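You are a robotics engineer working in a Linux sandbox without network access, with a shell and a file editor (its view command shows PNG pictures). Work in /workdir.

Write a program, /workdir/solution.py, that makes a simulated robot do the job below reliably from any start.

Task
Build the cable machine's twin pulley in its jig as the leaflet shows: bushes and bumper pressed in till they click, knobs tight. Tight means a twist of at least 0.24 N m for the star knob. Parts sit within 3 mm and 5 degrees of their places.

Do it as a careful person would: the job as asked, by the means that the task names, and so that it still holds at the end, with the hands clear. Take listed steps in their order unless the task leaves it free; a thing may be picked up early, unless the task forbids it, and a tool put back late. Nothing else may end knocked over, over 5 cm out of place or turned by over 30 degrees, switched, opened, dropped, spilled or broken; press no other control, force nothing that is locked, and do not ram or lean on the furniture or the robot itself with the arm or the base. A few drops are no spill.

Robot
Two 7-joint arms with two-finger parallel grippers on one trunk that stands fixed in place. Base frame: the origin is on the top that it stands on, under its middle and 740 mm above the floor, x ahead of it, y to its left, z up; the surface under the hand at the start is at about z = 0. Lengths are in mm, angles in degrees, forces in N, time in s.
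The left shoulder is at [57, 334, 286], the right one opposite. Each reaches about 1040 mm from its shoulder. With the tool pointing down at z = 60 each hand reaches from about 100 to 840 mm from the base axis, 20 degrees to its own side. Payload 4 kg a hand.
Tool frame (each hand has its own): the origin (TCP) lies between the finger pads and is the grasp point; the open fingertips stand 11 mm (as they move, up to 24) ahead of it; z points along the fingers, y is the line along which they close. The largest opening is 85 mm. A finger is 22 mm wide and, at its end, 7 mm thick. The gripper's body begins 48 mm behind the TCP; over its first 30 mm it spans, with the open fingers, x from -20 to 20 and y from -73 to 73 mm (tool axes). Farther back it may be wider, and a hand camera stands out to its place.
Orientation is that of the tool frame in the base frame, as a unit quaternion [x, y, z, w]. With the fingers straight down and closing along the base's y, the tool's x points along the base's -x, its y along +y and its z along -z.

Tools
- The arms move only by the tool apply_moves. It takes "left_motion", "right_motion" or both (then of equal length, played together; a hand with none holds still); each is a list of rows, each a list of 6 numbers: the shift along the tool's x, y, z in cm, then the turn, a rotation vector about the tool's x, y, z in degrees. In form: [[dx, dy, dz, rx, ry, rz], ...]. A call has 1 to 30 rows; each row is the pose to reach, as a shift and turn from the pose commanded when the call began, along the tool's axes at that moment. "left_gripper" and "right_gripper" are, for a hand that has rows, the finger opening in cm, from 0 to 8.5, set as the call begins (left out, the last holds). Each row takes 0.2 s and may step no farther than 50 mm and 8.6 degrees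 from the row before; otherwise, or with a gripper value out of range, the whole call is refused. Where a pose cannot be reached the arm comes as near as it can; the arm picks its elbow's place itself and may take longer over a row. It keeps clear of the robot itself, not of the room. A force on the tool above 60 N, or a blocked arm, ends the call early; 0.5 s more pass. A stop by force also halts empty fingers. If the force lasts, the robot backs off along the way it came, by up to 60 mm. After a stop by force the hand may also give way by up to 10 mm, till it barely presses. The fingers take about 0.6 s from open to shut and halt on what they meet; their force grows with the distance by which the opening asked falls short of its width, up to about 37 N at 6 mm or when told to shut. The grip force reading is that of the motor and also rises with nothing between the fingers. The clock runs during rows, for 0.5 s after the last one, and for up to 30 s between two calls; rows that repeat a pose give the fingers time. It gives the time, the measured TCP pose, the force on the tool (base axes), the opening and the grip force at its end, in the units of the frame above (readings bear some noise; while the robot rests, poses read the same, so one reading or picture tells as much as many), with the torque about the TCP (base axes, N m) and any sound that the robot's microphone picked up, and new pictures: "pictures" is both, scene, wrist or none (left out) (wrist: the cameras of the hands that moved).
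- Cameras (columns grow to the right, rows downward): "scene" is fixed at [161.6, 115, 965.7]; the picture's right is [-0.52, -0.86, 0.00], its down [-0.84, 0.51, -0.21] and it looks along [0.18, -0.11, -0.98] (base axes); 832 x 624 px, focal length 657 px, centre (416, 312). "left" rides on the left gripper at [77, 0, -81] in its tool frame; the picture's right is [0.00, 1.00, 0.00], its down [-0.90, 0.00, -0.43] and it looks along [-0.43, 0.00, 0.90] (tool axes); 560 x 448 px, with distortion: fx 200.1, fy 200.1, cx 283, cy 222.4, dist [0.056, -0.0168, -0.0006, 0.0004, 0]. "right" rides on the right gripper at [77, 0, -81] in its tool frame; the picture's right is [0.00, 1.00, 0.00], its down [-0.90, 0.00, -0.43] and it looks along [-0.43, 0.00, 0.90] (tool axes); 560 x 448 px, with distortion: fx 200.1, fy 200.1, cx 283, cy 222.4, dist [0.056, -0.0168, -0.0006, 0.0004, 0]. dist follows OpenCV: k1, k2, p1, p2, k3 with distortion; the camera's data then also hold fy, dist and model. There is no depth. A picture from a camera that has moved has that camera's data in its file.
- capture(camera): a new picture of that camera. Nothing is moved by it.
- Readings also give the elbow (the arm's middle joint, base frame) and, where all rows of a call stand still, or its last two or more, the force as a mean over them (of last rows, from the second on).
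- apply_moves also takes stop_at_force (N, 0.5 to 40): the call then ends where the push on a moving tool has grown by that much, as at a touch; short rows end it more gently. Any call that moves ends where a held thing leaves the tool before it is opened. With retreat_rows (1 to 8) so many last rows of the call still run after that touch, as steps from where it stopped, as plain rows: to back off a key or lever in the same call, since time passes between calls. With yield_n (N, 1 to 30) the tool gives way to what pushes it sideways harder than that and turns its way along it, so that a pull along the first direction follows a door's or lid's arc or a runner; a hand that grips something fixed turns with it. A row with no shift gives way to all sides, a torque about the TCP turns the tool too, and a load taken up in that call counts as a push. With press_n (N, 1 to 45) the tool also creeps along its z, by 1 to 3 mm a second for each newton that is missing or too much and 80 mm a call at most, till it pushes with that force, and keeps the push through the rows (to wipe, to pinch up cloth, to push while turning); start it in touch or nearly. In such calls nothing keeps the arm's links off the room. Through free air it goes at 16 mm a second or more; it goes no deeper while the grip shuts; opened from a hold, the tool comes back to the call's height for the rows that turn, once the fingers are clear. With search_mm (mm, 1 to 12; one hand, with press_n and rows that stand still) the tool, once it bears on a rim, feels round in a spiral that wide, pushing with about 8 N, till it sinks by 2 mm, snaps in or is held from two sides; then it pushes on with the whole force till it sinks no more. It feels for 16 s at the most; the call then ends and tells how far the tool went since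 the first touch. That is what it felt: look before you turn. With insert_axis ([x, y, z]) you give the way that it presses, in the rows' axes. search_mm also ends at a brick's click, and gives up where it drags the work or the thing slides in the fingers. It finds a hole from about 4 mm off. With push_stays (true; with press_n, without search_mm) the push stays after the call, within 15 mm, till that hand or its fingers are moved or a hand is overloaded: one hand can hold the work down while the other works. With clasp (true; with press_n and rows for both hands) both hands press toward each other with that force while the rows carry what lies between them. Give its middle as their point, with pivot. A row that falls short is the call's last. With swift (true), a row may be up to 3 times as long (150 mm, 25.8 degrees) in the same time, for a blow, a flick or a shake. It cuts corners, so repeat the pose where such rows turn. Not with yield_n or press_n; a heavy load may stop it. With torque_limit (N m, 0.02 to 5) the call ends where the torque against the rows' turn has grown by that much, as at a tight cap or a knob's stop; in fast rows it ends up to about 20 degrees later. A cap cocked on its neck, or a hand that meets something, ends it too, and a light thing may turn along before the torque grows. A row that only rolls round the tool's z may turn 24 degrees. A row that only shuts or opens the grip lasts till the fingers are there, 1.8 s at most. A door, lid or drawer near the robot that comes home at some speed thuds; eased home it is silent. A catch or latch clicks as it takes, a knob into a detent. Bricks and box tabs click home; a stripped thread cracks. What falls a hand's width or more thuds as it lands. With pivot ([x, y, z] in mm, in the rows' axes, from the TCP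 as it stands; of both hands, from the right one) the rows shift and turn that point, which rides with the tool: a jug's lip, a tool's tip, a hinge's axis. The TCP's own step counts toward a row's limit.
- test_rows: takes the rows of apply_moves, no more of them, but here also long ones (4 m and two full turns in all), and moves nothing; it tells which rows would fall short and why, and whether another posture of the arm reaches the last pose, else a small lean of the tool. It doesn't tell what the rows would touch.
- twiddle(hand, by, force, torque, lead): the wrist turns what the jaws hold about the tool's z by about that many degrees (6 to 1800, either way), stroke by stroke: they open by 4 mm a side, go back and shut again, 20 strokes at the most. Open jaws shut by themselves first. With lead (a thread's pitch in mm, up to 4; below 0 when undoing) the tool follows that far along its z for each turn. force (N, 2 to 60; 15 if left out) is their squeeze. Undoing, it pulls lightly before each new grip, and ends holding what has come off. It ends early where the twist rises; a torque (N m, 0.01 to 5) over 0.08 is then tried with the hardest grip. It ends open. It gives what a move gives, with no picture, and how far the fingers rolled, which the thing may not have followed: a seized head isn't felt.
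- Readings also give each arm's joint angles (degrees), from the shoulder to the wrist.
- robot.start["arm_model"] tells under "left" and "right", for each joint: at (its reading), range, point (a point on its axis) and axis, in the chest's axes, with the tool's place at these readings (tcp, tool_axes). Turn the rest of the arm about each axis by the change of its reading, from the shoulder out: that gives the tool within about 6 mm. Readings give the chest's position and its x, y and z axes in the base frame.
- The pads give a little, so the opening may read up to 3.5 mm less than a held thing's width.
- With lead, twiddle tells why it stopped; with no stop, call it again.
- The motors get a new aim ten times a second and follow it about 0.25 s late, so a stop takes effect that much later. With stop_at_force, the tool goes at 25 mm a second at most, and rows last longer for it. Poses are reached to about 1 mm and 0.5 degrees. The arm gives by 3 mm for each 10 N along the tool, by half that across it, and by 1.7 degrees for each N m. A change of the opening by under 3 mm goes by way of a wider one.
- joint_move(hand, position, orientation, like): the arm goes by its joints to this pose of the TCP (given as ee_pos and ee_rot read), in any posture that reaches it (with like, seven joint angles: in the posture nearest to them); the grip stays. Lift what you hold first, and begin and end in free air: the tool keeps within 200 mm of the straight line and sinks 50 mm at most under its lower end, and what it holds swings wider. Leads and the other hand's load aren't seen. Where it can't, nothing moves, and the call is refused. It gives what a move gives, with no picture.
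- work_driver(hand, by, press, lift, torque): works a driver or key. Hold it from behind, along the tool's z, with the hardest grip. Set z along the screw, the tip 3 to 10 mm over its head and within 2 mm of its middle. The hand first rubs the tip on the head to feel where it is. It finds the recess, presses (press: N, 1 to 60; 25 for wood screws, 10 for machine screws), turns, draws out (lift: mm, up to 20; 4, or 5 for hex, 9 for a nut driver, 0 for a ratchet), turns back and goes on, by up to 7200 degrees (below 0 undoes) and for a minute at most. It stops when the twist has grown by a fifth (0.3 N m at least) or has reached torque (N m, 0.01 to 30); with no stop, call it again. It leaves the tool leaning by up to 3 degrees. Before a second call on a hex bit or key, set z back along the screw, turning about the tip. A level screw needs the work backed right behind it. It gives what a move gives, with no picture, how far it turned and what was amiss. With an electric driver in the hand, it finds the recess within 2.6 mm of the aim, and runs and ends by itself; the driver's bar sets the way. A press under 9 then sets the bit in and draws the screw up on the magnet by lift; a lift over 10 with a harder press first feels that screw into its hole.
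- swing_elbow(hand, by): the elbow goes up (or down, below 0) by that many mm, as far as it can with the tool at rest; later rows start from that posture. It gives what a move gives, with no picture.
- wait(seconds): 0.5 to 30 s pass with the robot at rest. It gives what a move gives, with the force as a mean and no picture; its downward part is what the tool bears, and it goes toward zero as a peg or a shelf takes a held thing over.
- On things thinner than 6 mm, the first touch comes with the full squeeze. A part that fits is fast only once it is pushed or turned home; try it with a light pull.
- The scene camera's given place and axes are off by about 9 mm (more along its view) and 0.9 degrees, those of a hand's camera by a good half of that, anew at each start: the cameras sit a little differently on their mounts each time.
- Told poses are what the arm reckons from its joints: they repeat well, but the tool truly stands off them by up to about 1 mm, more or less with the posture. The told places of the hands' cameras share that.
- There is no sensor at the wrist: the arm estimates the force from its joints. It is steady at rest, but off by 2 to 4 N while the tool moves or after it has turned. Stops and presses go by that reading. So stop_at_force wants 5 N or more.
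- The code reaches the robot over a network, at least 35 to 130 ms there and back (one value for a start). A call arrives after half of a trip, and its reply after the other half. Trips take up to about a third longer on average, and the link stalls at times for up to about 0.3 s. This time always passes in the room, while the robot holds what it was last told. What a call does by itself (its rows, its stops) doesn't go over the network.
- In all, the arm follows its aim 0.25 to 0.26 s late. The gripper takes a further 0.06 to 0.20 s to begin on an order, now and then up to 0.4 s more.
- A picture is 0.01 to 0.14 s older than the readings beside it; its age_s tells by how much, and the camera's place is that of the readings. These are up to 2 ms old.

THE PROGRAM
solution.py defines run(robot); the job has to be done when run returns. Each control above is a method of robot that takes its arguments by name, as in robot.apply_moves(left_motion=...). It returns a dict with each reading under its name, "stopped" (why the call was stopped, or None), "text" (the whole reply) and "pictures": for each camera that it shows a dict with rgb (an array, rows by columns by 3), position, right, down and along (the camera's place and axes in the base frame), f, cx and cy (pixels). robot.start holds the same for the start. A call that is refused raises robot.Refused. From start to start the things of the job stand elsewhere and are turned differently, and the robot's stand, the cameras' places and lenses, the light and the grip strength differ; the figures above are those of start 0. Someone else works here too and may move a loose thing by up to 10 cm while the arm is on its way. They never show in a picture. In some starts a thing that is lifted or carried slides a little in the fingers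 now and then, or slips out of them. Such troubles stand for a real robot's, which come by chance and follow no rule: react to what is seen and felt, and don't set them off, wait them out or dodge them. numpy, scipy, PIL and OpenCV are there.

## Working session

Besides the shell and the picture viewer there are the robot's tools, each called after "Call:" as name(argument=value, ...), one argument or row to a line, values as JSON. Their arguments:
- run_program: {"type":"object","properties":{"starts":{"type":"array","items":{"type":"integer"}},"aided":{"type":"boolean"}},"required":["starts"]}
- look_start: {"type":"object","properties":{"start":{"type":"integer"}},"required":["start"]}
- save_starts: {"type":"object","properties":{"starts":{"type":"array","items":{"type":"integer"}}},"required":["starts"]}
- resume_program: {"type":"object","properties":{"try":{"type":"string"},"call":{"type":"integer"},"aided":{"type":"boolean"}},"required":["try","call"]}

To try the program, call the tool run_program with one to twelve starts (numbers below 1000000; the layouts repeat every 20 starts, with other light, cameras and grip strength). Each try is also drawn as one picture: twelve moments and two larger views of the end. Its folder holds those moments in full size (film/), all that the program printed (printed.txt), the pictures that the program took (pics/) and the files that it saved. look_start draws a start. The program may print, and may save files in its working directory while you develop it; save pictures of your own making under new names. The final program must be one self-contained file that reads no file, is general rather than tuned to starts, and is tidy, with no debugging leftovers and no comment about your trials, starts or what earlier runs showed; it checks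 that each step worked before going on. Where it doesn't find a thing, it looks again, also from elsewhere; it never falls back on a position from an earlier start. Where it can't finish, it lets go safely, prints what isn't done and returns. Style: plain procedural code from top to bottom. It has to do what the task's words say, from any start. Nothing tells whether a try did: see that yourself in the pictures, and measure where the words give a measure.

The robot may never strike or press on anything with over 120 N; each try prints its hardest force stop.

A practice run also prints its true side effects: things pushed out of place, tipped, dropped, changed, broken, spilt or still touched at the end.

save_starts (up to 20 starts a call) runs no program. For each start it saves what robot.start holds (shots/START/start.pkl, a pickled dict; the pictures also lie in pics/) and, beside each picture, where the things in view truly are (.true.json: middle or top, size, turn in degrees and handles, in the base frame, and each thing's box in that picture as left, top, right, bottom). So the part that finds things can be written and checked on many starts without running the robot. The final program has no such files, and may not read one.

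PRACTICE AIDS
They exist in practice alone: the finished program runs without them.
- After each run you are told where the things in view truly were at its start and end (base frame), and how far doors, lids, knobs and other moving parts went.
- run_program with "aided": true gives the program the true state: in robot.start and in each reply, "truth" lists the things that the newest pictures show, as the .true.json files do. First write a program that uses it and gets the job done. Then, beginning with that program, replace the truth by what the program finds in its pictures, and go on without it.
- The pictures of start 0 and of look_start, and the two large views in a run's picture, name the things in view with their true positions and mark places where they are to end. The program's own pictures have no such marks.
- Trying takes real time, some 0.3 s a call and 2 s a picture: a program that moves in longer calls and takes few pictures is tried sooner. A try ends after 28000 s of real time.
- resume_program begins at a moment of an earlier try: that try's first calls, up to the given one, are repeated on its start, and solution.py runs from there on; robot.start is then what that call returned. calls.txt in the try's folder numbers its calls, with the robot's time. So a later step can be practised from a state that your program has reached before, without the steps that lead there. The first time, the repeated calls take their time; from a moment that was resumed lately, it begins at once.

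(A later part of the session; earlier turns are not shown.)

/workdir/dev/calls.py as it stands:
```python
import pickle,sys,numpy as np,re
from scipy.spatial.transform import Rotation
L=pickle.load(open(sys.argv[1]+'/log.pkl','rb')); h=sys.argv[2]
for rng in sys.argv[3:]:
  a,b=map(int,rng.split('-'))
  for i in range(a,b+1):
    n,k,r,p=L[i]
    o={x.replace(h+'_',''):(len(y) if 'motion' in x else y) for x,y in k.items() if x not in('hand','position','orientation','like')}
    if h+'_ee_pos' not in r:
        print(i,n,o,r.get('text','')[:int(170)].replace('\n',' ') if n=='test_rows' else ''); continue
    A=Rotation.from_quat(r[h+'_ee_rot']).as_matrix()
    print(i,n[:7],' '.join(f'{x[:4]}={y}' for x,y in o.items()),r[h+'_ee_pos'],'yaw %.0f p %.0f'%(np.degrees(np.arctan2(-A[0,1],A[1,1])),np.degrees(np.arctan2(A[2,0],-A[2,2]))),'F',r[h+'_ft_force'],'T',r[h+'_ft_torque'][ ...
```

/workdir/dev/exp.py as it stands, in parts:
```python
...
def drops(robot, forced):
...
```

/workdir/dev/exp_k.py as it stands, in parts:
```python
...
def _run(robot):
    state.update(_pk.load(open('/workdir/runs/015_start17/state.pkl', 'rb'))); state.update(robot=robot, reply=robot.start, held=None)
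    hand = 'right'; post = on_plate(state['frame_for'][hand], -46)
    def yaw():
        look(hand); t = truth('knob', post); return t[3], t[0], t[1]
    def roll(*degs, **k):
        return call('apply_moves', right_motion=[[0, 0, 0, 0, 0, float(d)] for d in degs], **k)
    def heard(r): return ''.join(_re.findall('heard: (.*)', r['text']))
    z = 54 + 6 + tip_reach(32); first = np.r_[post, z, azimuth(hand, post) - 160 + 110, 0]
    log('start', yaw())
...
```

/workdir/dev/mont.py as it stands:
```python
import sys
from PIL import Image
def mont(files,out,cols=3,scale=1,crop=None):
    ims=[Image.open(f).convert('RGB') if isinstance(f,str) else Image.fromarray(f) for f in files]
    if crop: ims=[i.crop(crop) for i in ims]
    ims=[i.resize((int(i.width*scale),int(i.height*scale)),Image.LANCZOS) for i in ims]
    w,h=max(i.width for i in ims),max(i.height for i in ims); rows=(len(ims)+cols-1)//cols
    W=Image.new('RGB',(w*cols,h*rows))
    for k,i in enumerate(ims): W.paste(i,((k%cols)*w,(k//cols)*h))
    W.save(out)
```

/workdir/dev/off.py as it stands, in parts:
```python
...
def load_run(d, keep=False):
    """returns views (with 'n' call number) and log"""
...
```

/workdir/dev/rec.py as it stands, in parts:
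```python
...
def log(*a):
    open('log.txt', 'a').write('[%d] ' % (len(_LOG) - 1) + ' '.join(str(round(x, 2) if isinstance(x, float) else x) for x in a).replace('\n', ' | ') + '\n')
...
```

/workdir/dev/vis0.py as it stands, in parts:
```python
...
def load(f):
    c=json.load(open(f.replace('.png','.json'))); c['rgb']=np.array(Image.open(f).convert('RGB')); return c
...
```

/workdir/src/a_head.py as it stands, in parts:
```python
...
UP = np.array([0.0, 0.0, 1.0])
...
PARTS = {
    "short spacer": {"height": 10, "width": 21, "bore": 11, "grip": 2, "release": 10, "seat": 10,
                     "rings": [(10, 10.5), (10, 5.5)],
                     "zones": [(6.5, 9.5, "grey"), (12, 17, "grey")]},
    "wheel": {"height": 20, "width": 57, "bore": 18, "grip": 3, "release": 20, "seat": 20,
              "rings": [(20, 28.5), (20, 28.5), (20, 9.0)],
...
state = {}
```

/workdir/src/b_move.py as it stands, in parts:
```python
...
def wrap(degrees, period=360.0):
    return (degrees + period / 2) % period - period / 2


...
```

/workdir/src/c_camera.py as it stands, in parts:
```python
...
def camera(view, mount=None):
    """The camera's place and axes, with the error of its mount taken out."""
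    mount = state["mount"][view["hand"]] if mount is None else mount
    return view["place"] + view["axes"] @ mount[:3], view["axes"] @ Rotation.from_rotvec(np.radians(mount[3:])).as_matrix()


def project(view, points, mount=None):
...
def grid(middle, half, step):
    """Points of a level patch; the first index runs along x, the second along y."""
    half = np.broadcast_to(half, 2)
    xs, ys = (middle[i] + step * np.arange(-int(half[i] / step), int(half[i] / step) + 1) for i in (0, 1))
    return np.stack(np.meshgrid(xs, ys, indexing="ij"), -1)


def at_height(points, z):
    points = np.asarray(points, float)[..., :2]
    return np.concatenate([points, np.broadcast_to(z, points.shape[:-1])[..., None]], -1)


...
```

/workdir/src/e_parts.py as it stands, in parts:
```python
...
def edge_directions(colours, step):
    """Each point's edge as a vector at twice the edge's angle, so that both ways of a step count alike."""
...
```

```bash
cd /workdir && cut -c1-230 runs/015_start18/log.txt | head -60; cat dev/ik.py | head -60
```

```text
[0] START 18
[32] calib left [ 3.2  1.3 -0.3  0.1  0.1  0.5] [276.4   8.5  89.8] [276.4   8.4  89.8] [386.4   8.3  89.8] [ 0.8 -0.2  0.7]
[41] calib right [-0.4  0.2 -1.   0.3  0.3 -0.3] [276.4  10.9  90. ] [276.2  11.1  90. ] [386.5  10.8  89.9] [0.1 0.9 0.5]
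[41] stock [('bush', [171.0, -313.0], 0.59), ('knob', [150.0, 15.0], 0.56), ('guard', [184.0, 105.0], 0.53), ('long spacer', [183.0, -37.0], 0.6), ('bush', [342.0, 161.0], 0.51), ('guard', [354.0, -154.0], 0.5), ('short spacer', [
[41] ==== short spacer -46.0 81.6
[45] plan left [129.  -62.6  26.5  70.3   0. ] 37 2
[47] look short spacer [129.  -62.6] [127.8 -64.4] 0.86
[53] closed 21.2 [127.8 -65.1  26.5  70.   -0.3] [-0.6  0.  26.5] (array([125.7, -65.9]), 0.020276818424463272) ([128.0, -64.0, 5.0], [0.0, 10.0], 0, 109.0)
[57]   slide 0.5 0.24956168 0.24956168 [276.9 -38.3 117.7  89.7  -0. ] [-0.6  0.  26.5] ([277.0, -37.0, 97.0], [91.0, 102.0], 0, 128.0)
[62]   lower 9.9 ): the force on the tool changed by as muc [ -0.   -0.1 -69.1  -0.1  -0. ] 21.2
[66] after True ([276.0, -37.0, 15.0], [10.0, 20.0], 0, 128.0)
[66] ==== short spacer 46.0 135.4
[70] plan right [271.5 205.9  26.5 -89.7   0. ] 37 2
[72] look short spacer [271.5 205.9] [271.  207.8] 0.86
[79] closed 22.0 [271.5 207.7  25.8 -89.7   0. ] [ 0.1 -0.  25.8] (array([270.3, 207.7]), 0.03318311646580696) ([271.0, 206.0, 5.0], [0.0, 10.0], 0, 109.0)
[83]   slide 0.0 0.65961033 0.65961033 [276.1  57.6 117.4 -89.7   0. ] [ 0.1 -0.  25.8] ([276.0, 56.0, 97.0], [91.0, 102.0], 0, 109.0)
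[88]   lower 10.0  [ -0.3   0.2 -69.    0.   -0. ] 22.0
[92] after True ([276.0, 56.0, 15.0], [10.0, 20.0], 0, 109.0)
[92] ==== wheel -46.0 175.4
[96] plan left [ 183.  -164.6   22.8   90.2    0. ] 73 2
[98] look wheel [ 183.  -164.6] [ 183.  -167.1] 0.66
[105] closed 56.8 [ 182.9 -167.    22.8   90.2   -0.1] [ 0.1 -0.  22.8] (array([ 182.8, -166.9]), 0.3284126818180084) ([183.0, -165.0, 10.0], [0.0, 20.0], 0, 165.0)
[109]   slide 3.5 0.6184259 0.45792818 [276.2 -37.1 114.4  89.7   0.2] [ 0.1 -0.  22.8] ([276.0, -34.0, 98.0], [88.0, 108.0], 0, 167.0)
[114]   lower 20.3 ): the force on the tool changed by as muc [  0.4  -0.3 -58.7  -0.2  -0.1] 56.4
[118] after True ([276.0, -35.0, 30.0], [20.0, 40.0], 0, 167.0)
[118] ==== wheel 46.0 215.4
[122] plan right [243.  280.9  22.8 -92.8   0. ] 73 2
[124] look wheel [243.  280.9] [241.6 283.8] 0.74
[131] closed 58.0 [241.7 283.5  22.6 -93.    0.2] [ 0.2 -0.  22.6] (array([240.4, 284.7]), 0.2341349571943283) ([241.0, 282.0, 10.0], [0.0, 20.0], 0, 44.0)
[135]   slide 0.0 0.7503159 0.7503159 [275.8  56.6 115.2 -90.2   0.2] [ 0.2 -0.  22.6] ([275.0, 56.0, 102.0], [92.0, 113.0], 0, 47.0)
[140]   lower 20.2  [  0.7   0.3 -58.8  -0.1   0.1] 58.0
[144] after True ([277.0, 56.0, 30.0], [20.0, 40.0], 0, 47.0)
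[144] ==== bush -46.0 255.8
[146] plan right [342.  160.9  34.4 -89.9   0. ] 40 2
[148] look bush [342.  160.9] [340.6 163.1] 0.8
[155] closed 24.8 [340.  163.3  33.3 -89.8  -0.2] [-0.1  0.  33.3] (array([338.9, 163. ]), 0.3636004328727722) ([340.0, 162.0, 14.0], [0.0, 28.0], 0, -143.0)
[159]   slide 0.5 0.915012 0.915012 [277.  -34.7 125.3 -89.9  -0.3] [-0.1  0.  33.3] ([276.0, -37.0, 105.0], [91.0, 119.0], 0, -143.0)
[164]   lower 30.8  [  0.1  -0.3 -48.2  -0.5  -0.2] 24.8
[172]    HEARD heard: snap
[172]   press -0.2 True d): the force on the tool changed by as mu [0.8, 0.9, 3.2]
[175] after True ([276.0, -36.0, 35.0], [21.0, 49.0], 0, -143.0)
[175] ==== bush 46.0 290.9
[197] plan right [ 174.9 -297.1   28.9 -283.6   55. ] 40 2
[200] look bush [ 171.  -313.1] [ 170.9 -313.4] 0.85
[207] closed 24.8 [ 174.6 -297.5   28.8 -283.8   55. ] [-14.2  -0.   29.9] (array([ 170.8, -313.2]), 0.41266489028930664) ([170.0, -313.0, 14.0], [0.0, 28.0], 0, -88.0)
[279]    STOPPED stopped in row 1 (right hand): the arm was blocked (arm near the robot's body); the commanded pose is now the measured one
[280]    STOPPED stopped in row 1 (right hand): the arm was blocked (arm near the robot's body); the commanded pose is now the measured one
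[281] plan right [186.    0.   34.4 -49.1   0. ] 40 4
[282]    STOPPED stopped in row 1 (right hand): the arm was blocked (arm near the robot's body); the commanded pose is now the measured one
[283] look bush [186.   0.] [185.9   0.3] 0.87
[284]    OUT OF REACH apply_moves time_s: 356.2 | left_ee_pos: [340.3, 619.9, 365.2] | left_ee_rot: [0.865, -0.501, -0.001, 0.0] | left_ft_force: [1.0, 0.6, -0.2] | left_ft_torque: [-0.09, 0.28, -0.13] | left_opening: 66.0 | left_
[285]    OUT OF REACH apply_moves time_s: 357.0 | left_ee_pos: [340.3, 619.9, 365.2] | left_ee_rot: [0.865, -0.501, -0.001, 0.0] | left_ft_force: [1.1, 0.5, -0.9] | left_ft_torque: [-0.05, 0.29, -0.12] | left_opening: 66.0 | left_
[286]    OUT OF REACH apply_moves time_s: 357.9 | left_ee_pos: [340.3, 619.9, 365.2] | left_ee_rot: [0.865, -0.501, -0.001, 0.0] | left_ft_force: [0.9, 0.4, -0.9] | left_ft_torque: [-0.06, 0.23, -0.13] | left_opening: 66.0 | left_
[287]    OUT OF REACH apply_moves time_s: 358.7 | left_ee_pos: [340.3, 619.9, 365.2] | left_ee_rot: [0.865, -0.501, -0.001, 0.0] | left_ft_force: [1.2, 0.1, -1.0] | left_ft_torque: [-0.03, 0.28, -0.11] | left_opening: 66.0 | left_
[288]    OUT OF REACH apply_moves time_s: 359.5 | left_ee_pos: [340.3, 619.9, 365.2] | left_ee_rot: [0.865, -0.501, -0.001, 0.0] | left_ft_force: [1.1, 0.1, -0.9] | left_ft_torque: [-0.04, 0.3, -0.1] | left_opening: 66.0 | left_fi
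[290] closed 24.8 [ 176.1   11.    29.2 -221.3   53.5] [-14.9   0.   29. ] (array([187.2,   1.2]), 0.3818584680557251) ([186.0, 0.0, 14.0], [0.0, 29.0], 2, -30.0)
[294]   slide -2.5 0.1946926 0.1449579 [276.1  72.5 120.  -89.8  -0.2] [-14.9   0.   29. ] ([276.0, 69.0, 99.0], [80.0, 119.0], 53, 103.0)
[297]   lower 64.7 ): the force on the tool changed by as muc [  0.1   2.2 -14.3  -0.4   0.2] 23.6
[298]   slide 2.0 0.23972404 0.21263346 [276.3  74.3  93.7 -90.3   0.2] [-14.9   0.   29. ] ([276.0, 70.0, 75.0], [57.0, 92.0], 62, 91.0)
[299]   search 36.8 ): it sank and bears again, or is held fro [  0.    0.  -44.5  -0.5  -7.6] 23.6
import pickle,numpy as np,sys
from scipy.spatial.transform import Rotation as Rot
from scipy.optimize import least_squares
M=pickle.load(open('/workdir/shots/0/start.pkl','rb'))['arm_model']
def fk(h,q):
    m=M[h]; R=np.eye(3); t=np.zeros(3); pts=[]
    for a,p,q0,qi in zip(m['axis'],m['point'],m['at'],q):
        pts.append(R@p+t)
        Ri=Rot.from_rotvec(np.array(a)/np.linalg.norm(a)*(qi-q0),degrees=True).as_matrix()
        t=t+R@(np.array(p)-Ri@p); R=R@Ri
    return R@m['tcp']+t+[0,0,286],R@np.array(m['tool_axes']).T,np.array(pts)+[0,0,286]
def swivel(h,q):
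    P=fk(h,q)[2]; u=P[5]-P[1]; u/=np.linalg.norm(u); e=P[3]-P[1]; s=np.cross([0,0,1],u); s/=np.linalg.norm(s); v=np.cross(u,s)
    return np.degrees(np.arctan2(e@s,e@v))*(1 if h=='left' else -1)
def ik(h,p,yaw,pitch,sw,q0=(-20,20,-40,90,15,80,90)):
    R=Rot.from_euler('z',yaw,degrees=True).as_matrix()@np.diag([-1.,1,-1])@Rot.from_euler('y',pitch,degrees=True).as_matrix()
    def f(q):
        a,b,_=fk(h,q); return np.r_[a-p,5*Rot.from_matrix(b@R.T).as_rotvec(degrees=True),swivel(h,q)-sw]
    r=least_squares(f,q0); return r.x.round(0),round(r.cost,2)
if __name__=='__main__':
    for i in (0,1,2,7,18):
        s=pickle.load(open(f'/workdir/shots/{i}/start.pkl','rb')); print([round(swivel(h,s[h+'_joint angles'])) for h in('left','right')])
    for h,s in(('left',1),('right',-1)):
        print(ik(h,[340,s*620,345],s*120,0,25),ik(h,[400,s*250,360],s*45,0,25))
```

```bash
cd /workdir && python3 - <<'E'
import json,glob,numpy as np
names={'short spacer','pulley wheel','brass bush','cable guard','long spacer','star knob','rubber bumper','cover plate','pulley frame'}
for n in range(20):
    T={}
    for f in glob.glob(f'shots/{n}/pics/*.true.json'):
        d=json.load(open(f))
        L=d if isinstance(d,list) else d.get('things',d)
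        for t in L:
            if t['name'] in names: T[(t['name'],tuple(t['centre']))]=t
    s=''
    for (k,c),t in sorted(T.items()):
        dl=np.hypot(c[0]-57,c[1]-334); dr=np.hypot(c[0]-57,c[1]+334); r=np.hypot(*c[:2])
        flag=min(dl,dr)<250 or r<170
        if k=='pulley frame' or flag: s+=f' {k.split()[-1]}({c[0]:.0f},{c[1]:.0f})'+('' if k=='pulley frame' else f'[{dl:.0f},{dr:.0f}]')
    print(n,len(T),s)
E
```

```text
0 14  guard(202,-302)[652,148] frame(376,10) wheel(275,264)[229,636] knob(167,256)[135,600]
1 13  bush(204,229)[181,582] bush(220,-216)[574,201] guard(99,-23)[359,314] guard(134,200)[155,540] wheel(168,14)[339,365] bumper(194,-126)[480,249] knob(185,164)[213,514]
2 13  bush(144,-280)[620,102] guard(180,-160)[509,213] wheel(182,269)[141,616] wheel(226,-237)[595,195] knob(136,-80)[421,266] knob(159,144)[216,489]
3 13  bush(254,203)[237,572] wheel(149,254)[122,595] spacer(103,-172)[508,168]
4 14  guard(202,298)[149,648] frame(376,60) wheel(79,186)[150,520]
5 13  bush(208,-324)[675,151] guard(68,217)[118,551] wheel(287,-269)[645,239] spacer(161,-18)[367,333]
6 14  frame(376,-140) wheel(242,-382)[740,191] spacer(128,129)[217,468]
7 13  bush(252,-322)[684,195] guard(89,-10)[345,326] wheel(146,-417)[756,122] bumper(305,-308)[688,249]
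8 14  bush(161,-143)[488,217] bush(187,199)[187,549] guard(135,236)[125,575] frame(326,10)
9 13  bush(61,75)[259,409] bush(224,-252)[609,186] guard(198,-362)[710,144] bumper(250,-340)[701,193] spacer(103,-38)[375,300] knob(109,-153)[490,188]
10 14  bush(242,264)[198,626] frame(376,-40) wheel(214,-330)[682,157]
11 13  wheel(153,238)[136,580] wheel(157,-10)[358,339] knob(270,247)[230,619]
12 13  bush(95,74)[263,410] bush(157,-160)[504,201] guard(75,-237)[571,99] guard(237,221)[213,583] wheel(127,-3)[344,338] bumper(239,173)[243,539] spacer(229,-199)[560,219]
13 12  frame(376,60) wheel(266,-210)[583,243] knob(281,341)[224,711]
14 14  guard(165,177)[191,522] frame(376,-40) wheel(259,264)[214,631] bumper(69,-156)[490,178]
15 13  bush(128,20)[322,361] guard(132,-254)[593,110] spacer(62,73)[261,407] wheel(200,241)[171,593] wheel(201,-262)[613,161] knob(150,140)[215,483]
16 13  bush(189,242)[161,591] guard(256,-294)[659,203] wheel(84,-123)[458,213]
17 13  spacer(135,111)[236,452] wheel(196,364)[142,712] knob(77,168)[167,502]
18 14  bush(170,-313)[657,115] frame(276,10) wheel(183,-165)[515,211] wheel(242,282)[192,643] spacer(128,-63)[403,280] spacer(271,206)[249,581] knob(11,-87)[424,251] knob(149,15)[332,361]
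19 13  bush(201,-227)[579,179] guard(277,-266)[639,230] spacer(148,-16)[362,331] spacer(216,189)[215,547]
```

```bash
cd /workdir && J=J python3 dev/calls.py runs/015_start18 right 175-212 | cut -c1-300; python3 - <<'E'
import pickle
L=pickle.load(open('runs/015_start18/log.pkl','rb'))
seen=set()
for i in range(176,282):
    n,k,r,p=L[i]
    if n=='test_rows':
        t=r['text']
        if t not in seen: print(i,list(k)[0],len(list(k.values())[0]),t[:420].replace('\n',' '))
        seen.add(t)
    if len(seen)>14: break
E
```

```text
175 capture {'camera': 'right'} 
176 apply_m moti=5 [331.1, -35.8, 364.0] yaw -90 p 0 F [0.5, 0.8, -0.6] T 0.25 w 12.8  [5, 21, -61, 81, 18, 88, 25]
177 joint_m  [340.4, -620.1, 365.0] yaw -120 p 0 F [1.0, 3.2, 0.2] T 0.01 w 12.8  [-85, 20, -56, 80, 16, 88, 90]
178 joint_m  [340.5, -619.9, 364.9] yaw -120 p 0 F [1.0, 1.4, -0.3] T 0.06 w 12.8  [-84, 20, -56, 80, 16, 88, 90]
179 test_rows {'left_motion': 6} left hand would fall short: row 3, 4, 5, 6 (row 3: joint 4, 6 at its end (1 is at the shoulder); short by 10.0 mm and 0.0 degrees; no clear posture reaches the last pose 
180 test_rows {'left_motion': 7} left hand would fall short: row 4, 5, 6, 7 (row 4: joint 4, 6 at its end (1 is at the shoulder); short by 10.0 mm and 0.0 degrees; no clear posture reaches the last pose 
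181 test_rows {'left_motion': 9} left hand would fall short: row 6, 7, 8, 9 (row 6: joint 4, 6 at its end (1 is at the shoulder); short by 10.0 mm and 0.0 degrees; no clear posture reaches the last pose 
182 test_rows {'left_motion': 8} left hand would fall short: row 6, 7, 8 (row 6: the arm would meet the other arm; short by 75.0 mm and 0.0 degrees; no clear posture reaches the last pose from here; it d
183 test_rows {'left_motion': 10} left hand would fall short: row 8, 9, 10 (row 8: the arm would meet the other arm; short by 76.0 mm and 0.0 degrees; no clear posture reaches the last pose from here; it 
184 test_rows {'left_motion': 6} left hand would fall short: row 3, 4, 5, 6 (row 3: joint 4, 6 at its end (1 is at the shoulder); short by 10.0 mm and 1.0 degrees; no clear posture reaches the last pose 
185 test_rows {'left_motion': 7} left hand would fall short: row 4, 5, 6, 7 (row 4: joint 4, 6 at its end (1 is at the shoulder); short by 10.0 mm and 0.0 degrees; no clear posture reaches the last pose 
186 test_rows {'left_motion': 9} left hand would fall short: row 6, 7, 8, 9 (row 6: joint 4, 6 at its end (1 is at the shoulder); short by 10.0 mm and 0.0 degrees; no clear posture reaches the last pose 
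187 test_rows {'left_motion': 8} left hand would fall short: row 6, 7, 8 (row 6: the arm would meet the other arm; short by 56.0 mm and 0.0 degrees; no clear posture reaches the last pose from here; it d
188 test_rows {'left_motion': 10} left hand would fall short: row 8, 9, 10 (row 8: the arm would meet the other arm; short by 56.0 mm and 0.0 degrees; no clear posture reaches the last pose from here; it 
189 test_rows {'left_motion': 6} left hand would fall short: row 3, 5, 6 (row 3: joint 4, 6 at its end (1 is at the shoulder); short by 10.0 mm and 1.0 degrees; no clear posture reaches the last pose fro
190 test_rows {'left_motion': 7} left hand would fall short: row 4, 6, 7 (row 4: joint 4, 6 at its end (1 is at the shoulder); short by 10.0 mm and 0.0 degrees; no clear posture reaches the last pose fro
191 test_rows {'left_motion': 9} left hand would fall short: row 6, 8, 9 (row 6: joint 4, 6 at its end (1 is at the shoulder); short by 10.0 mm and 0.0 degrees; no clear posture reaches the last pose fro
192 test_rows {'left_motion': 8} left hand would fall short: row 6, 7, 8 (row 6: the arm would meet the other arm; short by 11.0 mm and 0.0 degrees; no clear posture reaches the last pose from here; it d
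193 test_rows {'left_motion': 10} left hand would fall short: row 8, 9, 10 (row 8: the arm would meet the other arm; short by 11.0 mm and 0.0 degrees; no clear posture reaches the last pose from here; it 
194 apply_m left=1 [340.6, -619.9, 364.9] yaw -120 p 0 F [0.8, 0.9, -0.9] T 0.0 w 12.8  [-84, 20, -56, 80, 16, 88, 90]
195 joint_m  [340.6, -619.8, 364.9] yaw -120 p 0 F [-0.7, 2.0, 0.3] T 0.06 w 12.8  [-84, 20, -56, 80, 16, 88, 90]
196 joint_m  [330.0, -59.6, 329.8] yaw -90 p -0 F [1.5, 0.9, 1.1] T 0.1 w 12.8  [0, 20, -62, 90, 17, 82, 27]
197 test_rows {'motion': 8} every row is in reach
198 apply_m moti=30 grip=4.0 [175.4, -298.9, 184.8] yaw 77 p 55 F [0.7, -0.1, 3.1] T 0.12 w 39.6  [-78, -52, -106, 126, -6, 73, -119]
199 apply_m moti=5 grip=4.0 [175.5, -297.2, 99.1] yaw 76 p 55 F [-0.5, 0.6, 3.2] T 0.46 w 39.6  [-84, -63, -117, 128, -18, 63, -118]
200 capture {'camera': 'right'} 
201 apply_m moti=2 [173.7, -298.3, 54.2] yaw 76 p 55 F [-0.7, 1.0, 3.6] T 0.51 w 39.6  [-86, -69, -123, 128, -24, 59, -117]
202 apply_m moti=2 [175.3, -298.7, 54.3] yaw 77 p 55 F [-1.8, 2.0, 3.8] T 0.72 w 39.6  [-86, -69, -123, 128, -24, 59, -117]
203 apply_m moti=2 [174.9, -297.7, 54.3] yaw 77 p 55 F [-0.7, -0.6, 2.3] T 0.46 w 39.6  [-86, -69, -123, 127, -24, 59, -118]
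204 apply_m moti=2 [174.9, -297.8, 54.3] yaw 77 p 55 F [-0.6, 0.1, 2.6] T 0.43 w 39.6  [-86, -69, -123, 127, -24, 59, -118]
205 apply_m moti=6 stop=8 [174.4, -298.4, 28.4] yaw 76 p 55 F [-1.3, 1.1, 0.8] T 0.23 w 39.6  [-88, -72, -126, 126, -27, 57, -118]
206 apply_m moti=2 grip=0.0 [174.5, -298.4, 28.3] yaw 76 p 55 F [-1.8, 1.0, 1.0] T 0.16 w 24.8  [-88, -72, -126, 126, -27, 57, -118]
207 capture {'camera': 'right'} 
208 apply_m moti=4 [173.3, -298.6, 118.6] yaw 76 p 55 F [-0.1, -0.2, -0.9] T -0.12 w 24.8  [-83, -61, -115, 128, -15, 65, -119]
209 test_rows {'motion': 4} right hand would fall short: row 3, 4 (row 3: joint 4 at its end (1 is at the shoulder); short by 22.0 mm and 12.0 degrees; no clear posture reaches the last pose from he
210 test_rows {'motion': 6} right hand would fall short: row 2, 3, 4, 5, 6 (row 2: the arm would meet the robot's body; short by 0.0 mm and 23.0 degrees; no clear posture reaches the last pose from 
211 test_rows {'motion': 7} right hand would fall short: row 5, 6, 7 (row 5: the arm would meet the robot's body; short by 0.0 mm and 13.0 degrees; no clear posture reaches the last pose from here; 
212 test_rows {'motion': 10} right hand would fall short: row 4, 5, 8, 9, 10 (row 4: the arm would meet the robot's body; short by 0.0 mm and 16.0 degrees; no clear posture reaches the last pose from
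179 left_motion 6 left hand would fall short: row 3, 4, 5, 6 (row 3: joint 4, 6 at its end (1 is at the shoulder); short by 10.0 mm and 0.0 degrees; no clear posture reaches the last pose from here; it does with the tool turned by [-8.0, 13.0, 0.0] degrees about the base axes)
180 left_motion 7 left hand would fall short: row 4, 5, 6, 7 (row 4: joint 4, 6 at its end (1 is at the shoulder); short by 10.0 mm and 0.0 degrees; no clear posture reaches the last pose from here; it does with the tool turned by [-8.0, 13.0, 0.0] degrees about the base axes)
181 left_motion 9 left hand would fall short: row 6, 7, 8, 9 (row 6: joint 4, 6 at its end (1 is at the shoulder); short by 10.0 mm and 0.0 degrees; no clear posture reaches the last pose from here; it does with the tool turned by [-8.0, 13.0, 0.0] degrees about the base axes)
182 left_motion 8 left hand would fall short: row 6, 7, 8 (row 6: the arm would meet the other arm; short by 75.0 mm and 0.0 degrees; no clear posture reaches the last pose from here; it does with the tool turned by [-8.0, 13.0, 0.0] degrees about the base axes)
183 left_motion 10 left hand would fall short: row 8, 9, 10 (row 8: the arm would meet the other arm; short by 76.0 mm and 0.0 degrees; no clear posture reaches the last pose from here; it does with the tool turned by [-8.0, 13.0, 0.0] degrees about the base axes)
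184 left_motion 6 left hand would fall short: row 3, 4, 5, 6 (row 3: joint 4, 6 at its end (1 is at the shoulder); short by 10.0 mm and 1.0 degrees; no clear posture reaches the last pose from here; it does with the tool turned by [-13.0, 7.0, 0.0] degrees about the base axes)
185 left_motion 7 left hand would fall short: row 4, 5, 6, 7 (row 4: joint 4, 6 at its end (1 is at the shoulder); short by 10.0 mm and 0.0 degrees; no clear posture reaches the last pose from here; it does with the tool turned by [-13.0, 7.0, 0.0] degrees about the base axes)
186 left_motion 9 left hand would fall short: row 6, 7, 8, 9 (row 6: joint 4, 6 at its end (1 is at the shoulder); short by 10.0 mm and 0.0 degrees; no clear posture reaches the last pose from here; it does with the tool turned by [-13.0, 7.0, 0.0] degrees about the base axes)
187 left_motion 8 left hand would fall short: row 6, 7, 8 (row 6: the arm would meet the other arm; short by 56.0 mm and 0.0 degrees; no clear posture reaches the last pose from here; it does with the tool turned by [-13.0, 7.0, 0.0] degrees about the base axes)
188 left_motion 10 left hand would fall short: row 8, 9, 10 (row 8: the arm would meet the other arm; short by 56.0 mm and 0.0 degrees; no clear posture reaches the last pose from here; it does with the tool turned by [-13.0, 7.0, 0.0] degrees about the base axes)
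189 left_motion 6 left hand would fall short: row 3, 5, 6 (row 3: joint 4, 6 at its end (1 is at the shoulder); short by 10.0 mm and 1.0 degrees; no clear posture reaches the last pose from here; it does with the tool turned by [-11.0, 10.0, 0.0] degrees about the base axes)
190 left_motion 7 left hand would fall short: row 4, 6, 7 (row 4: joint 4, 6 at its end (1 is at the shoulder); short by 10.0 mm and 0.0 degrees; no clear posture reaches the last pose from here; it does with the tool turned by [-11.0, 10.0, 0.0] degrees about the base axes)
191 left_motion 9 left hand would fall short: row 6, 8, 9 (row 6: joint 4, 6 at its end (1 is at the shoulder); short by 10.0 mm and 0.0 degrees; no clear posture reaches the last pose from here; it does with the tool turned by [-11.0, 10.0, 0.0] degrees about the base axes)
192 left_motion 8 left hand would fall short: row 6, 7, 8 (row 6: the arm would meet the other arm; short by 11.0 mm and 0.0 degrees; no clear posture reaches the last pose from here; it does with the tool turned by [-11.0, 10.0, 0.0] degrees about the base axes)
193 left_motion 10 left hand would fall short: row 8, 9, 10 (row 8: the arm would meet the other arm; short by 11.0 mm and 0.0 degrees; no clear posture reaches the last pose from here; it does with the tool turned by [-11.0, 10.0, 0.0] degrees about the base axes)
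```

```bash
cd /workdir && for s in 1 3 4 2 5 8 13; do echo "== $s"; grep "DROP\|CLOSE\|SURVEY" runs/015_start$s/log.txt | sed 's/array//g' | cut -c1-210 | awk '{ if ($2=="CLOSE") { match($0,/name.: .[a-z ]*/); n=substr($0,RSTART+8,RLENGTH-8); match($0,/centre.: \[[^]]*\]/); c=substr($0,RSTART+9,RLENGTH-9); print $1,"CLOSE",n,c } else if ($2=="SURVEY") print $1,$2 }' | tr '\n' ';'; echo; done; python3 - <<'E'
exec(open('dev/off.py').read())
views,L=load_run('runs/015_start2')
print(views[-1]['truth'][0])
E
```

```text
== 1
[229] SURVEY;[249] CLOSE star knob [155.0, 162.0, 9.0];
== 3
[258] SURVEY;[281] CLOSE rubber bumper [296.0, -275.0, 11.0];[287] CLOSE rubber bumper [296.0, -275.0, 11.0];[294] CLOSE star knob [305.0, 91.0, 9.0];[297] CLOSE star knob [305.0, 91.0, 9.0];[301] CLOSE brass bush [229.0, 185.0, 11.0];[312] CLOSE star knob [483.0, 204.0, 16.0];[315] CLOSE star knob [483.0, 204.0, 16.0];
== 4
[241] SURVEY;[261] CLOSE star knob [528.0, 199.0, 9.0];[264] CLOSE star knob [528.0, 199.0, 9.0];[268] CLOSE rubber bumper [416.0, 247.0, 9.0];[271] CLOSE rubber bumper [416.0, 247.0, 9.0];[275] CLOSE star knob [608.0, 259.0, 9.0];[278] CLOSE star knob [608.0, 259.0, 9.0];
== 2
[258] SURVEY;[278] CLOSE brass bush [124.0, -218.0, 11.0];[287] CLOSE cable guard [191.0, -159.0, 8.0];[290] CLOSE cable guard [191.0, -159.0, 8.0];[294] CLOSE cable guard [344.0, -63.0, 17.0];[297] CLOSE cable guard [344.0, -63.0, 17.0];
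== 5
[312] SURVEY;[332] CLOSE rubber bumper [372.0, -343.0, 11.0];[335] CLOSE rubber bumper [372.0, -343.0, 11.0];[344] CLOSE brass bush [218.0, -308.0, 11.0];[353] CLOSE long spacer [456.0, 148.0, 8.0];[356] CLOSE long spacer [456.0, 148.0, 8.0];[360] CLOSE star knob [408.0, 179.0, 9.0];[363] CLOSE star knob [408.0, 179.0, 9.0];
== 8
[269] SURVEY;[289] CLOSE long spacer [375.0, -248.0, 8.0];[292] CLOSE long spacer [375.0, -248.0, 8.0];[296] CLOSE rubber bumper [445.0, -185.0, 11.0];[299] CLOSE rubber bumper [445.0, -185.0, 11.0];[305] CLOSE brass bush [208.0, -38.0, 11.0];[308] CLOSE brass bush [208.0, -38.0, 11.0];[312] CLOSE cable guard [173.0, 23.0, 8.0];[315] CLOSE cable guard [173.0, 23.0, 8.0];[321] CLOSE brass bush [187.0, 77.0, 11.0];[324] CLOSE brass bush [187.0, 77.0, 11.0];[330] CLOSE short spacer [437.0, 89.0, 22.0];[333] CLOSE short spacer [437.0, 89.0, 22.0];[339] CLOSE star knob [250.0, 93.0, 9.0];[342] CLOSE star knob [250.0, 93.0, 9.0];[348] CLOSE star knob [420.0, 278.0, 9.0];[351] CLOSE star knob [420.0, 278.0, 9.0];
== 13
[273] SURVEY;[293] CLOSE brass bush [441.0, -282.0, 14.0];[296] CLOSE brass bush [441.0, -282.0, 14.0];[312] CLOSE long spacer [299.0, -62.0, 8.0];[315] CLOSE long spacer [299.0, -62.0, 8.0];[321] CLOSE rubber bumper [313.0, 96.0, 9.0];[324] CLOSE rubber bumper [313.0, 96.0, 9.0];[328] CLOSE star knob [218.0, 123.0, 9.0];[331] CLOSE star knob [218.0, 123.0, 9.0];[337] CLOSE brass bush [526.0, 323.0, 14.0];[340] CLOSE brass bush [526.0, 323.0, 14.0];[344] CLOSE cable guard [319.0, 449.0, 8.0];[347] CLOSE cable guard [319.0, 449.0, 8.0];
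{'name': 'short spacer', 'centre': [302.0, 263.0, 5.0], 'size': [22.0, 21.0, 10.0], 'yaw': 109.0, 'tilt': 0, 'foot_top_z': [0.0, 10.0]}
```

```bash
cd /workdir && cat dev/mont.py; cat > dev/drops.py <<'E'
exec(open('dev/off.py').read())
import re,ast
def drop_data(s):
    d='runs/015_start%d'%s
    views,L=load_run(d); st=pickle.load(open(d+'/state.pkl','rb'))
    txt=open(d+'/log.txt').read().split('\n')
    i0=[int(l[1:l.index(']')]) for l in txt if ' SURVEY' in l][0]
    survey=[v for v in views if v['i']>i0][:8]
    close=[]
    for l in txt:
        if ' CLOSE ' in l:
            i=int(l[1:l.index(']')]); t=ast.literal_eval(l[l.index('{'):])
            close.append(([v for v in views if v['i']==i][0],t))
    return st,views,survey,close
E
python3 - <<'E'
exec(open('dev/drops.py').read())
ims=[]
for s in (1,3,4,2,5,8,13):
    st,views,survey,close=drop_data(s); state.update(st)
    for v,t in close:
        p=project(v,t['centre']).astype(int)
        im=np.pad(v['rgb'],((40,40),(40,40),(0,0)))[p[1]:p[1]+80,p[0]:p[0]+80]
        im=cv2.resize(im,(160,160),interpolation=cv2.INTER_CUBIC)
        cv2.putText(im,'%d %s t%d y%d'%(s,t['name'].split()[-1][:4],t['tilt'],t['yaw']),(1,12),0,0.42,(255,255,0),1)
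        ims.append(im)
print(len(ims))
mont(ims,'v/a.png',10)
E
```

```text
import sys
from PIL import Image
def mont(files,out,cols=3,scale=1,crop=None):
    ims=[Image.open(f).convert('RGB') if isinstance(f,str) else Image.fromarray(f) for f in files]
    if crop: ims=[i.crop(crop) for i in ims]
    ims=[i.resize((int(i.width*scale),int(i.height*scale)),Image.LANCZOS) for i in ims]
    w,h=max(i.width for i in ims),max(i.height for i in ims); rows=(len(ims)+cols-1)//cols
    W=Image.new('RGB',(w*cols,h*rows))
    for k,i in enumerate(ims): W.paste(i,((k%cols)*w,(k//cols)*h))
    W.save(out)
54
```

View /workdir/v/a.png

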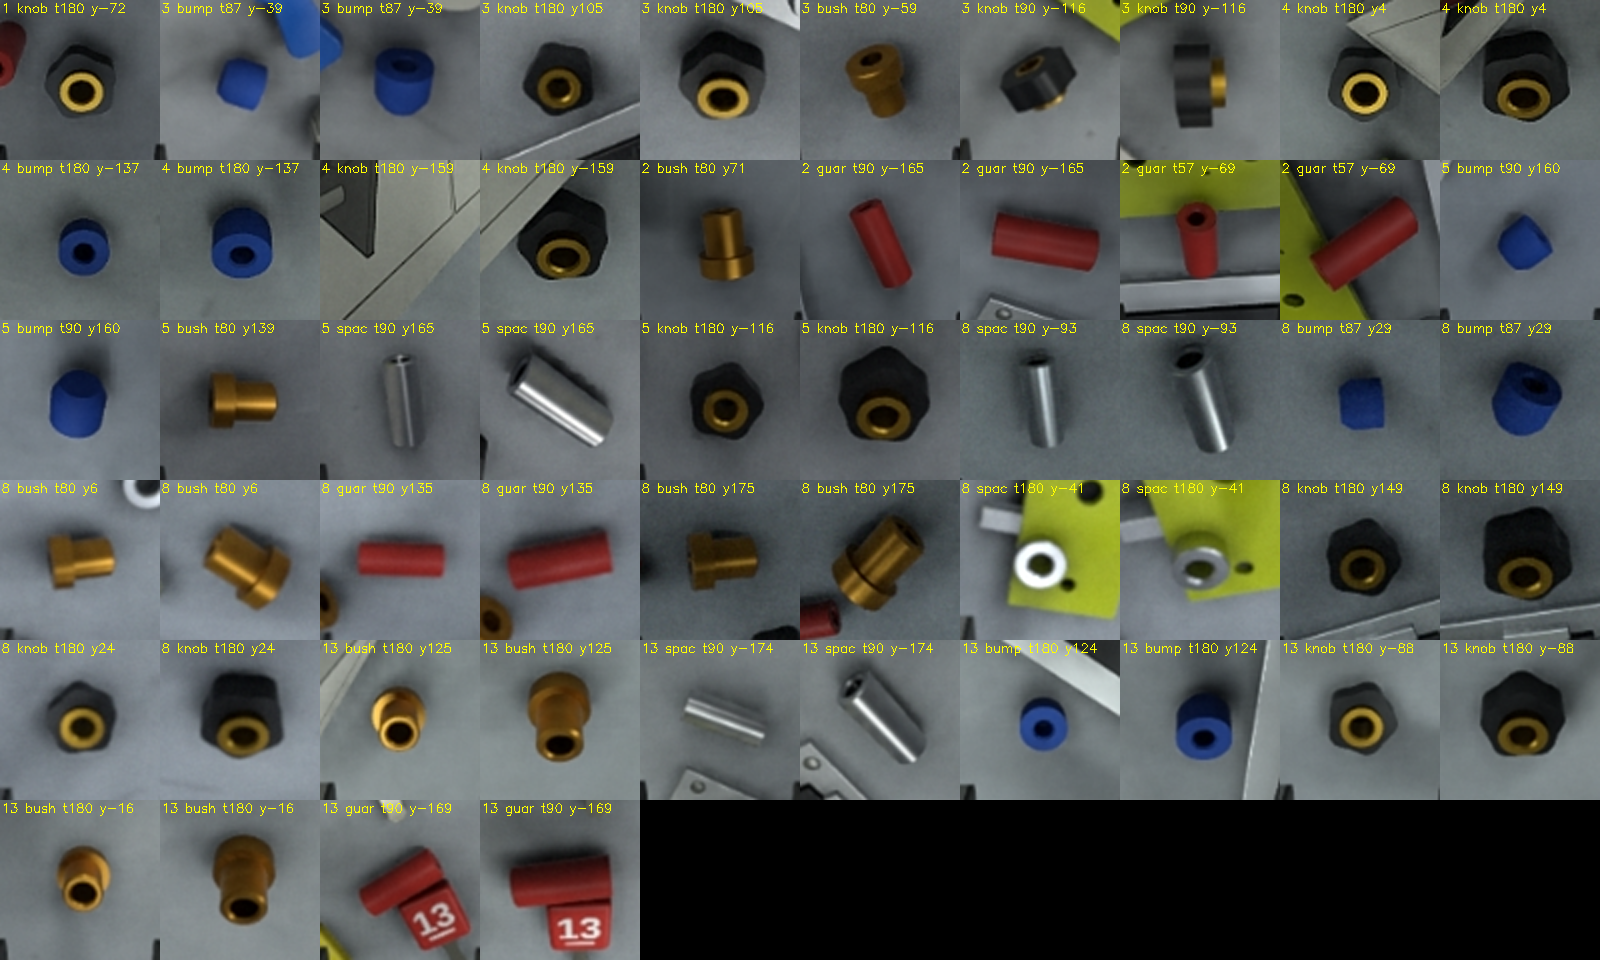

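```bash
cd /workdir
cat > dev/m3.py <<'E'
exec(open('dev/drops.py').read())
PROF={"short spacer":([(0,5.5),(0,10.5),(10,10.5),(10,5.5)],"grey"),
"wheel":([(0,9),(0,28.5),(20,28.5),(20,9)],"dim"),
"bush":([(0,5.2),(0,8.8),(20,8.8),(20,12),(28,12),(28,5.2)],"brass"),
"long spacer":([(0,4.4),(0,7.5),(39,7.5),(39,4.4)],"grey"),
"guard":([(0,3.6),(0,7.7),(39,7.7),(39,3.6)],"red"),
"knob":([(0,5),(0,9),(5,9),(5,15.5),(18,15.5),(18,7.6),(18,5)],"dim"),
"bumper":([(0,4.2),(0,10.6),(13,10.6),(18,8)],"blue")}
for k,(p,c) in PROF.items(): PARTS[k]["profile"]=p; PARTS[k]["colour"]=c
KIND={'short spacer':'short spacer','pulley wheel':'wheel','brass bush':'bush','cable guard':'guard','long spacer':'long spacer','star knob':'knob','rubber bumper':'bumper'}
def unit(v): return v/np.linalg.norm(v,axis=-1,keepdims=True)
def strokes(kind, axis, eye):
    profile = np.array(PARTS[kind]["profile"], float) - [PARTS[kind]["height"] / 2, 0]
    across = unit(np.cross(axis, eye))
    rises = np.diff(profile, axis=0)
    points, ways = [], []
    for i,(z, radius) in enumerate(profile):
        angles = np.linspace(0, 2*np.pi, int(3*radius), endpoint=False)[:,None]
        out = np.cos(angles)*across + np.sin(angles)*np.cross(axis, across)
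        facing = [(dz*out - dr*axis) @ eye > 0.05*np.hypot(dz,dr) for dz,dr in rises[max(i-1,0):i+1]]
        inner = 0<i<len(rises) and np.cross(rises[i-1],rises[i])>0
        out = out[np.all(facing,0) if inner else np.any(facing,0)]
        points.append(z*axis + radius*out); ways.append(np.cross(axis,out))
    for start,(dz,dr) in zip(profile,rises):
        for side in (-1,1):
            count=int(dz*np.linalg.norm(np.cross(axis,eye))/2)
            along = start + (np.arange(count)[:,None]+0.5)/max(count,1)*[dz,dr]
            points.append(along[:,:1]*axis + side*along[:,1:]*across); ways.append(np.tile(dz*axis+side*dr*across,(count,1)))
    return np.concatenate(points), unit(np.concatenate(ways))
def middle_height(kind,axis):
    profile = np.array(PARTS[kind]["profile"], float) - [PARTS[kind]["height"] / 2, 0]
    return (profile[:,1]*np.hypot(*axis[:2]) - profile[:,0]*axis[2]).max()
def match(views, kind, axis, patch):
    middles = at_height(patch.reshape(-1,2), middle_height(kind,axis)); centre=middles.mean(0)
    total=0; count=0; col=0
    for view in views:
        if 'edges' not in view: view['edges']=edge_directions(view['image'],1.0).astype(np.float32)
        points, ways = strokes(kind, axis, unit(camera(view)[0]-centre))
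        t = unit(project(view, centre+points+0.1*ways) - project(view, centre+points))
        px = project(view, middles[:,None]+points).astype(np.float32)
        e = cv2.remap(view['edges'],px,None,cv2.INTER_LINEAR); clear=cv2.remap(view['clear'],px,None,cv2.INTER_NEAREST)
        total = total + ((e[...,0]*(t[:,0]**2-t[:,1]**2) - e[...,1]*2*t[:,0]*t[:,1])*clear).sum(1); count=count+clear.sum(1)
    return total/np.maximum(count,1), count
def axis_of(kind,heading):
    l=np.radians(10 if kind=='bush' else 0); h=np.radians(heading)
    return np.array([np.cos(h)*np.cos(l),np.sin(h)*np.cos(l),np.sin(l)])
def examine(views,kind,near,reach=9):
    patch=grid(near,reach,1.0); out=[]
    for name,axis in [('up',UP),('inv',-UP)]+[(h,axis_of(kind,h)) for h in range(0,360,10)]:
        s,c=match(views,kind,axis,patch); i=s.argmax(); out.append((s[i],name,patch.reshape(-1,2)[i],c[i]))
    return sorted(out,key=lambda o:-o[0])
if __name__=='__main__':
  import time
  for s in (1,3,4,2,5,8,13):
    st,views,survey,close=drop_data(s); state.update(st)
    done=set()
    for v,t in close:
        key=tuple(t['centre'])
        if key in done: continue
        done.add(key); vs=[w for w,u in close if tuple(u['centre'])==key]; k=KIND[t['name']]
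        t0=time.time(); o=examine(vs,k,np.array(t['centre'][:2])+[2.3,-3.1])
        alt=[x for x in o if (x[1]!=o[0][1] if isinstance(o[0][1],str) or isinstance(x[1],str) else abs(wrap(x[1]-o[0][1],180 if k in('guard','long spacer') else 360))>30)]
        print(s,k,'tilt',t['tilt'],'n',len(vs),'best %.2f'%o[0][0],o[0][1],(o[0][2]-t['centre'][:2]).round(1),'| alt %.2f'%alt[0][0],alt[0][1],'%.1fs'%(time.time()-t0))
E
python3 dev/m3.py 2>&1 | grep -v Warn
```

```text
  inner = 0<i<len(rises) and np.cross(rises[i-1],rises[i])>0
1 knob tilt 180 n 1 best 0.60 inv [-0.7 -0.1] | alt 0.52 up 0.2s
3 bumper tilt 87 n 2 best 0.46 40 [1.3 0.9] | alt 0.42 inv 0.3s
3 knob tilt 180 n 2 best 0.61 inv [-0.7 -1.1] | alt 0.40 up 0.6s
3 bush tilt 80 n 1 best 0.56 180 [ 0.3 -1.1] | alt 0.30 60 0.2s
3 knob tilt 90 n 2 best 0.44 330 [1.3 0.9] | alt 0.36 150 0.6s
4 knob tilt 180 n 2 best 0.61 inv [-0.7 -1.1] | alt 0.37 up 0.6s
4 bumper tilt 180 n 2 best 0.74 inv [-0.7 -1.1] | alt 0.43 up 0.4s
4 knob tilt 180 n 2 best 0.28 inv [-0.7 -0.1] | alt 0.21 up 0.6s
2 bush tilt 80 n 1 best 0.35 10 [-0.7  0.9] | alt 0.26 inv 0.2s
2 guard tilt 90 n 2 best 0.54 110 [0.3 0.9] | alt 0.12 250 0.4s
2 guard tilt 57 n 2 best 0.29 180 [-6.7  1.9] | alt 0.13 up 0.4s
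5 bumper tilt 90 n 2 best 0.51 70 [-1.7  0.9] | alt 0.46 inv 0.4s
5 bush tilt 80 n 1 best 0.41 40 [-0.7 -0.1] | alt 0.26 140 0.2s
5 long spacer tilt 90 n 2 best 0.35 70 [-0.7 -0.1] | alt 0.14 290 0.4s
5 knob tilt 180 n 2 best 0.57 inv [-0.7  0.9] | alt 0.44 up 0.6s
8 long spacer tilt 90 n 2 best 0.36 0 [-0.7 -1.1] | alt 0.17 up 0.3s
8 bumper tilt 87 n 2 best 0.56 120 [-0.7 -0.1] | alt 0.37 300 0.3s
8 bush tilt 80 n 2 best 0.36 70 [ 1.3 -0.1] | alt 0.21 160 0.4s
8 guard tilt 90 n 2 best 0.54 50 [ 0.3 -0.1] | alt 0.18 10 0.3s
8 bush tilt 80 n 2 best 0.38 260 [-0.7  0.9] | alt 0.23 140 0.3s
8 short spacer tilt 180 n 2 best 0.27 up [0.3 5.9] | alt 0.27 inv 0.2s
8 knob tilt 180 n 2 best 0.58 inv [-0.7  0.9] | alt 0.42 up 0.4s
8 knob tilt 180 n 2 best 0.62 inv [ 0.3 -0.1] | alt 0.46 up 0.4s
13 bush tilt 180 n 2 best 0.54 inv [ 1.3 -0.1] | alt 0.31 up 0.4s
13 long spacer tilt 90 n 2 best 0.37 100 [-5.7 -1.1] | alt 0.13 60 0.3s
13 bumper tilt 180 n 2 best 0.69 inv [ 1.3 -0.1] | alt 0.45 up 0.3s
13 knob tilt 180 n 2 best 0.61 inv [ 0.3 -0.1] | alt 0.39 up 0.5s
13 bush tilt 180 n 2 best 0.53 inv [-0.7 -0.1] | alt 0.31 up 0.3s
13 guard tilt 90 n 2 best 0.61 100 [-0.7 -0.1] | alt 0.22 10 0.3s
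```

```bash
cd /workdir && python3 - <<'E' 2>&1 | grep -v "Warn\|inner"
__name__='x'
exec(open('dev/m3.py').read())
ims=[]
for s in (3,2,5,8,13):
    st,views,survey,close=drop_data(s); state.update(st)
    done=set()
    for v,t in close:
        key=tuple(t['centre']); k=KIND[t['name']]
        if key in done or (k=='knob' and t['tilt']==180 and s!=3) or k in('short spacer',) or (k=='guard' and s!=8): continue
        done.add(key); vs=[w for w,u in close if tuple(u['centre'])==key]
        o=examine(vs,k,np.array(t['centre'][:2]),7)[0]
        ax=UP if o[1]=='up' else -UP if o[1]=='inv' else axis_of(k,o[1])
        c=np.r_[o[2],middle_height(k,ax)]
        for v in vs:
            p=project(v,t['centre']).astype(int)
            im=np.pad(v['rgb'],((34,34),(34,34),(0,0)))[p[1]:p[1]+68,p[0]:p[0]+68]
            im=cv2.resize(im,(272,272),interpolation=cv2.INTER_CUBIC)
            P=(project(v,c+strokes(k,ax,unit(camera(v)[0]-c))[0])-p+34+0.5)*4
            for q in P: cv2.circle(im,tuple(q.astype(int).tolist()),1,(0,255,0),-1)
            ims.append(im)
print(len(ims)); mont(ims[:30],'v/a.png',6)
E
```

```text
31
```

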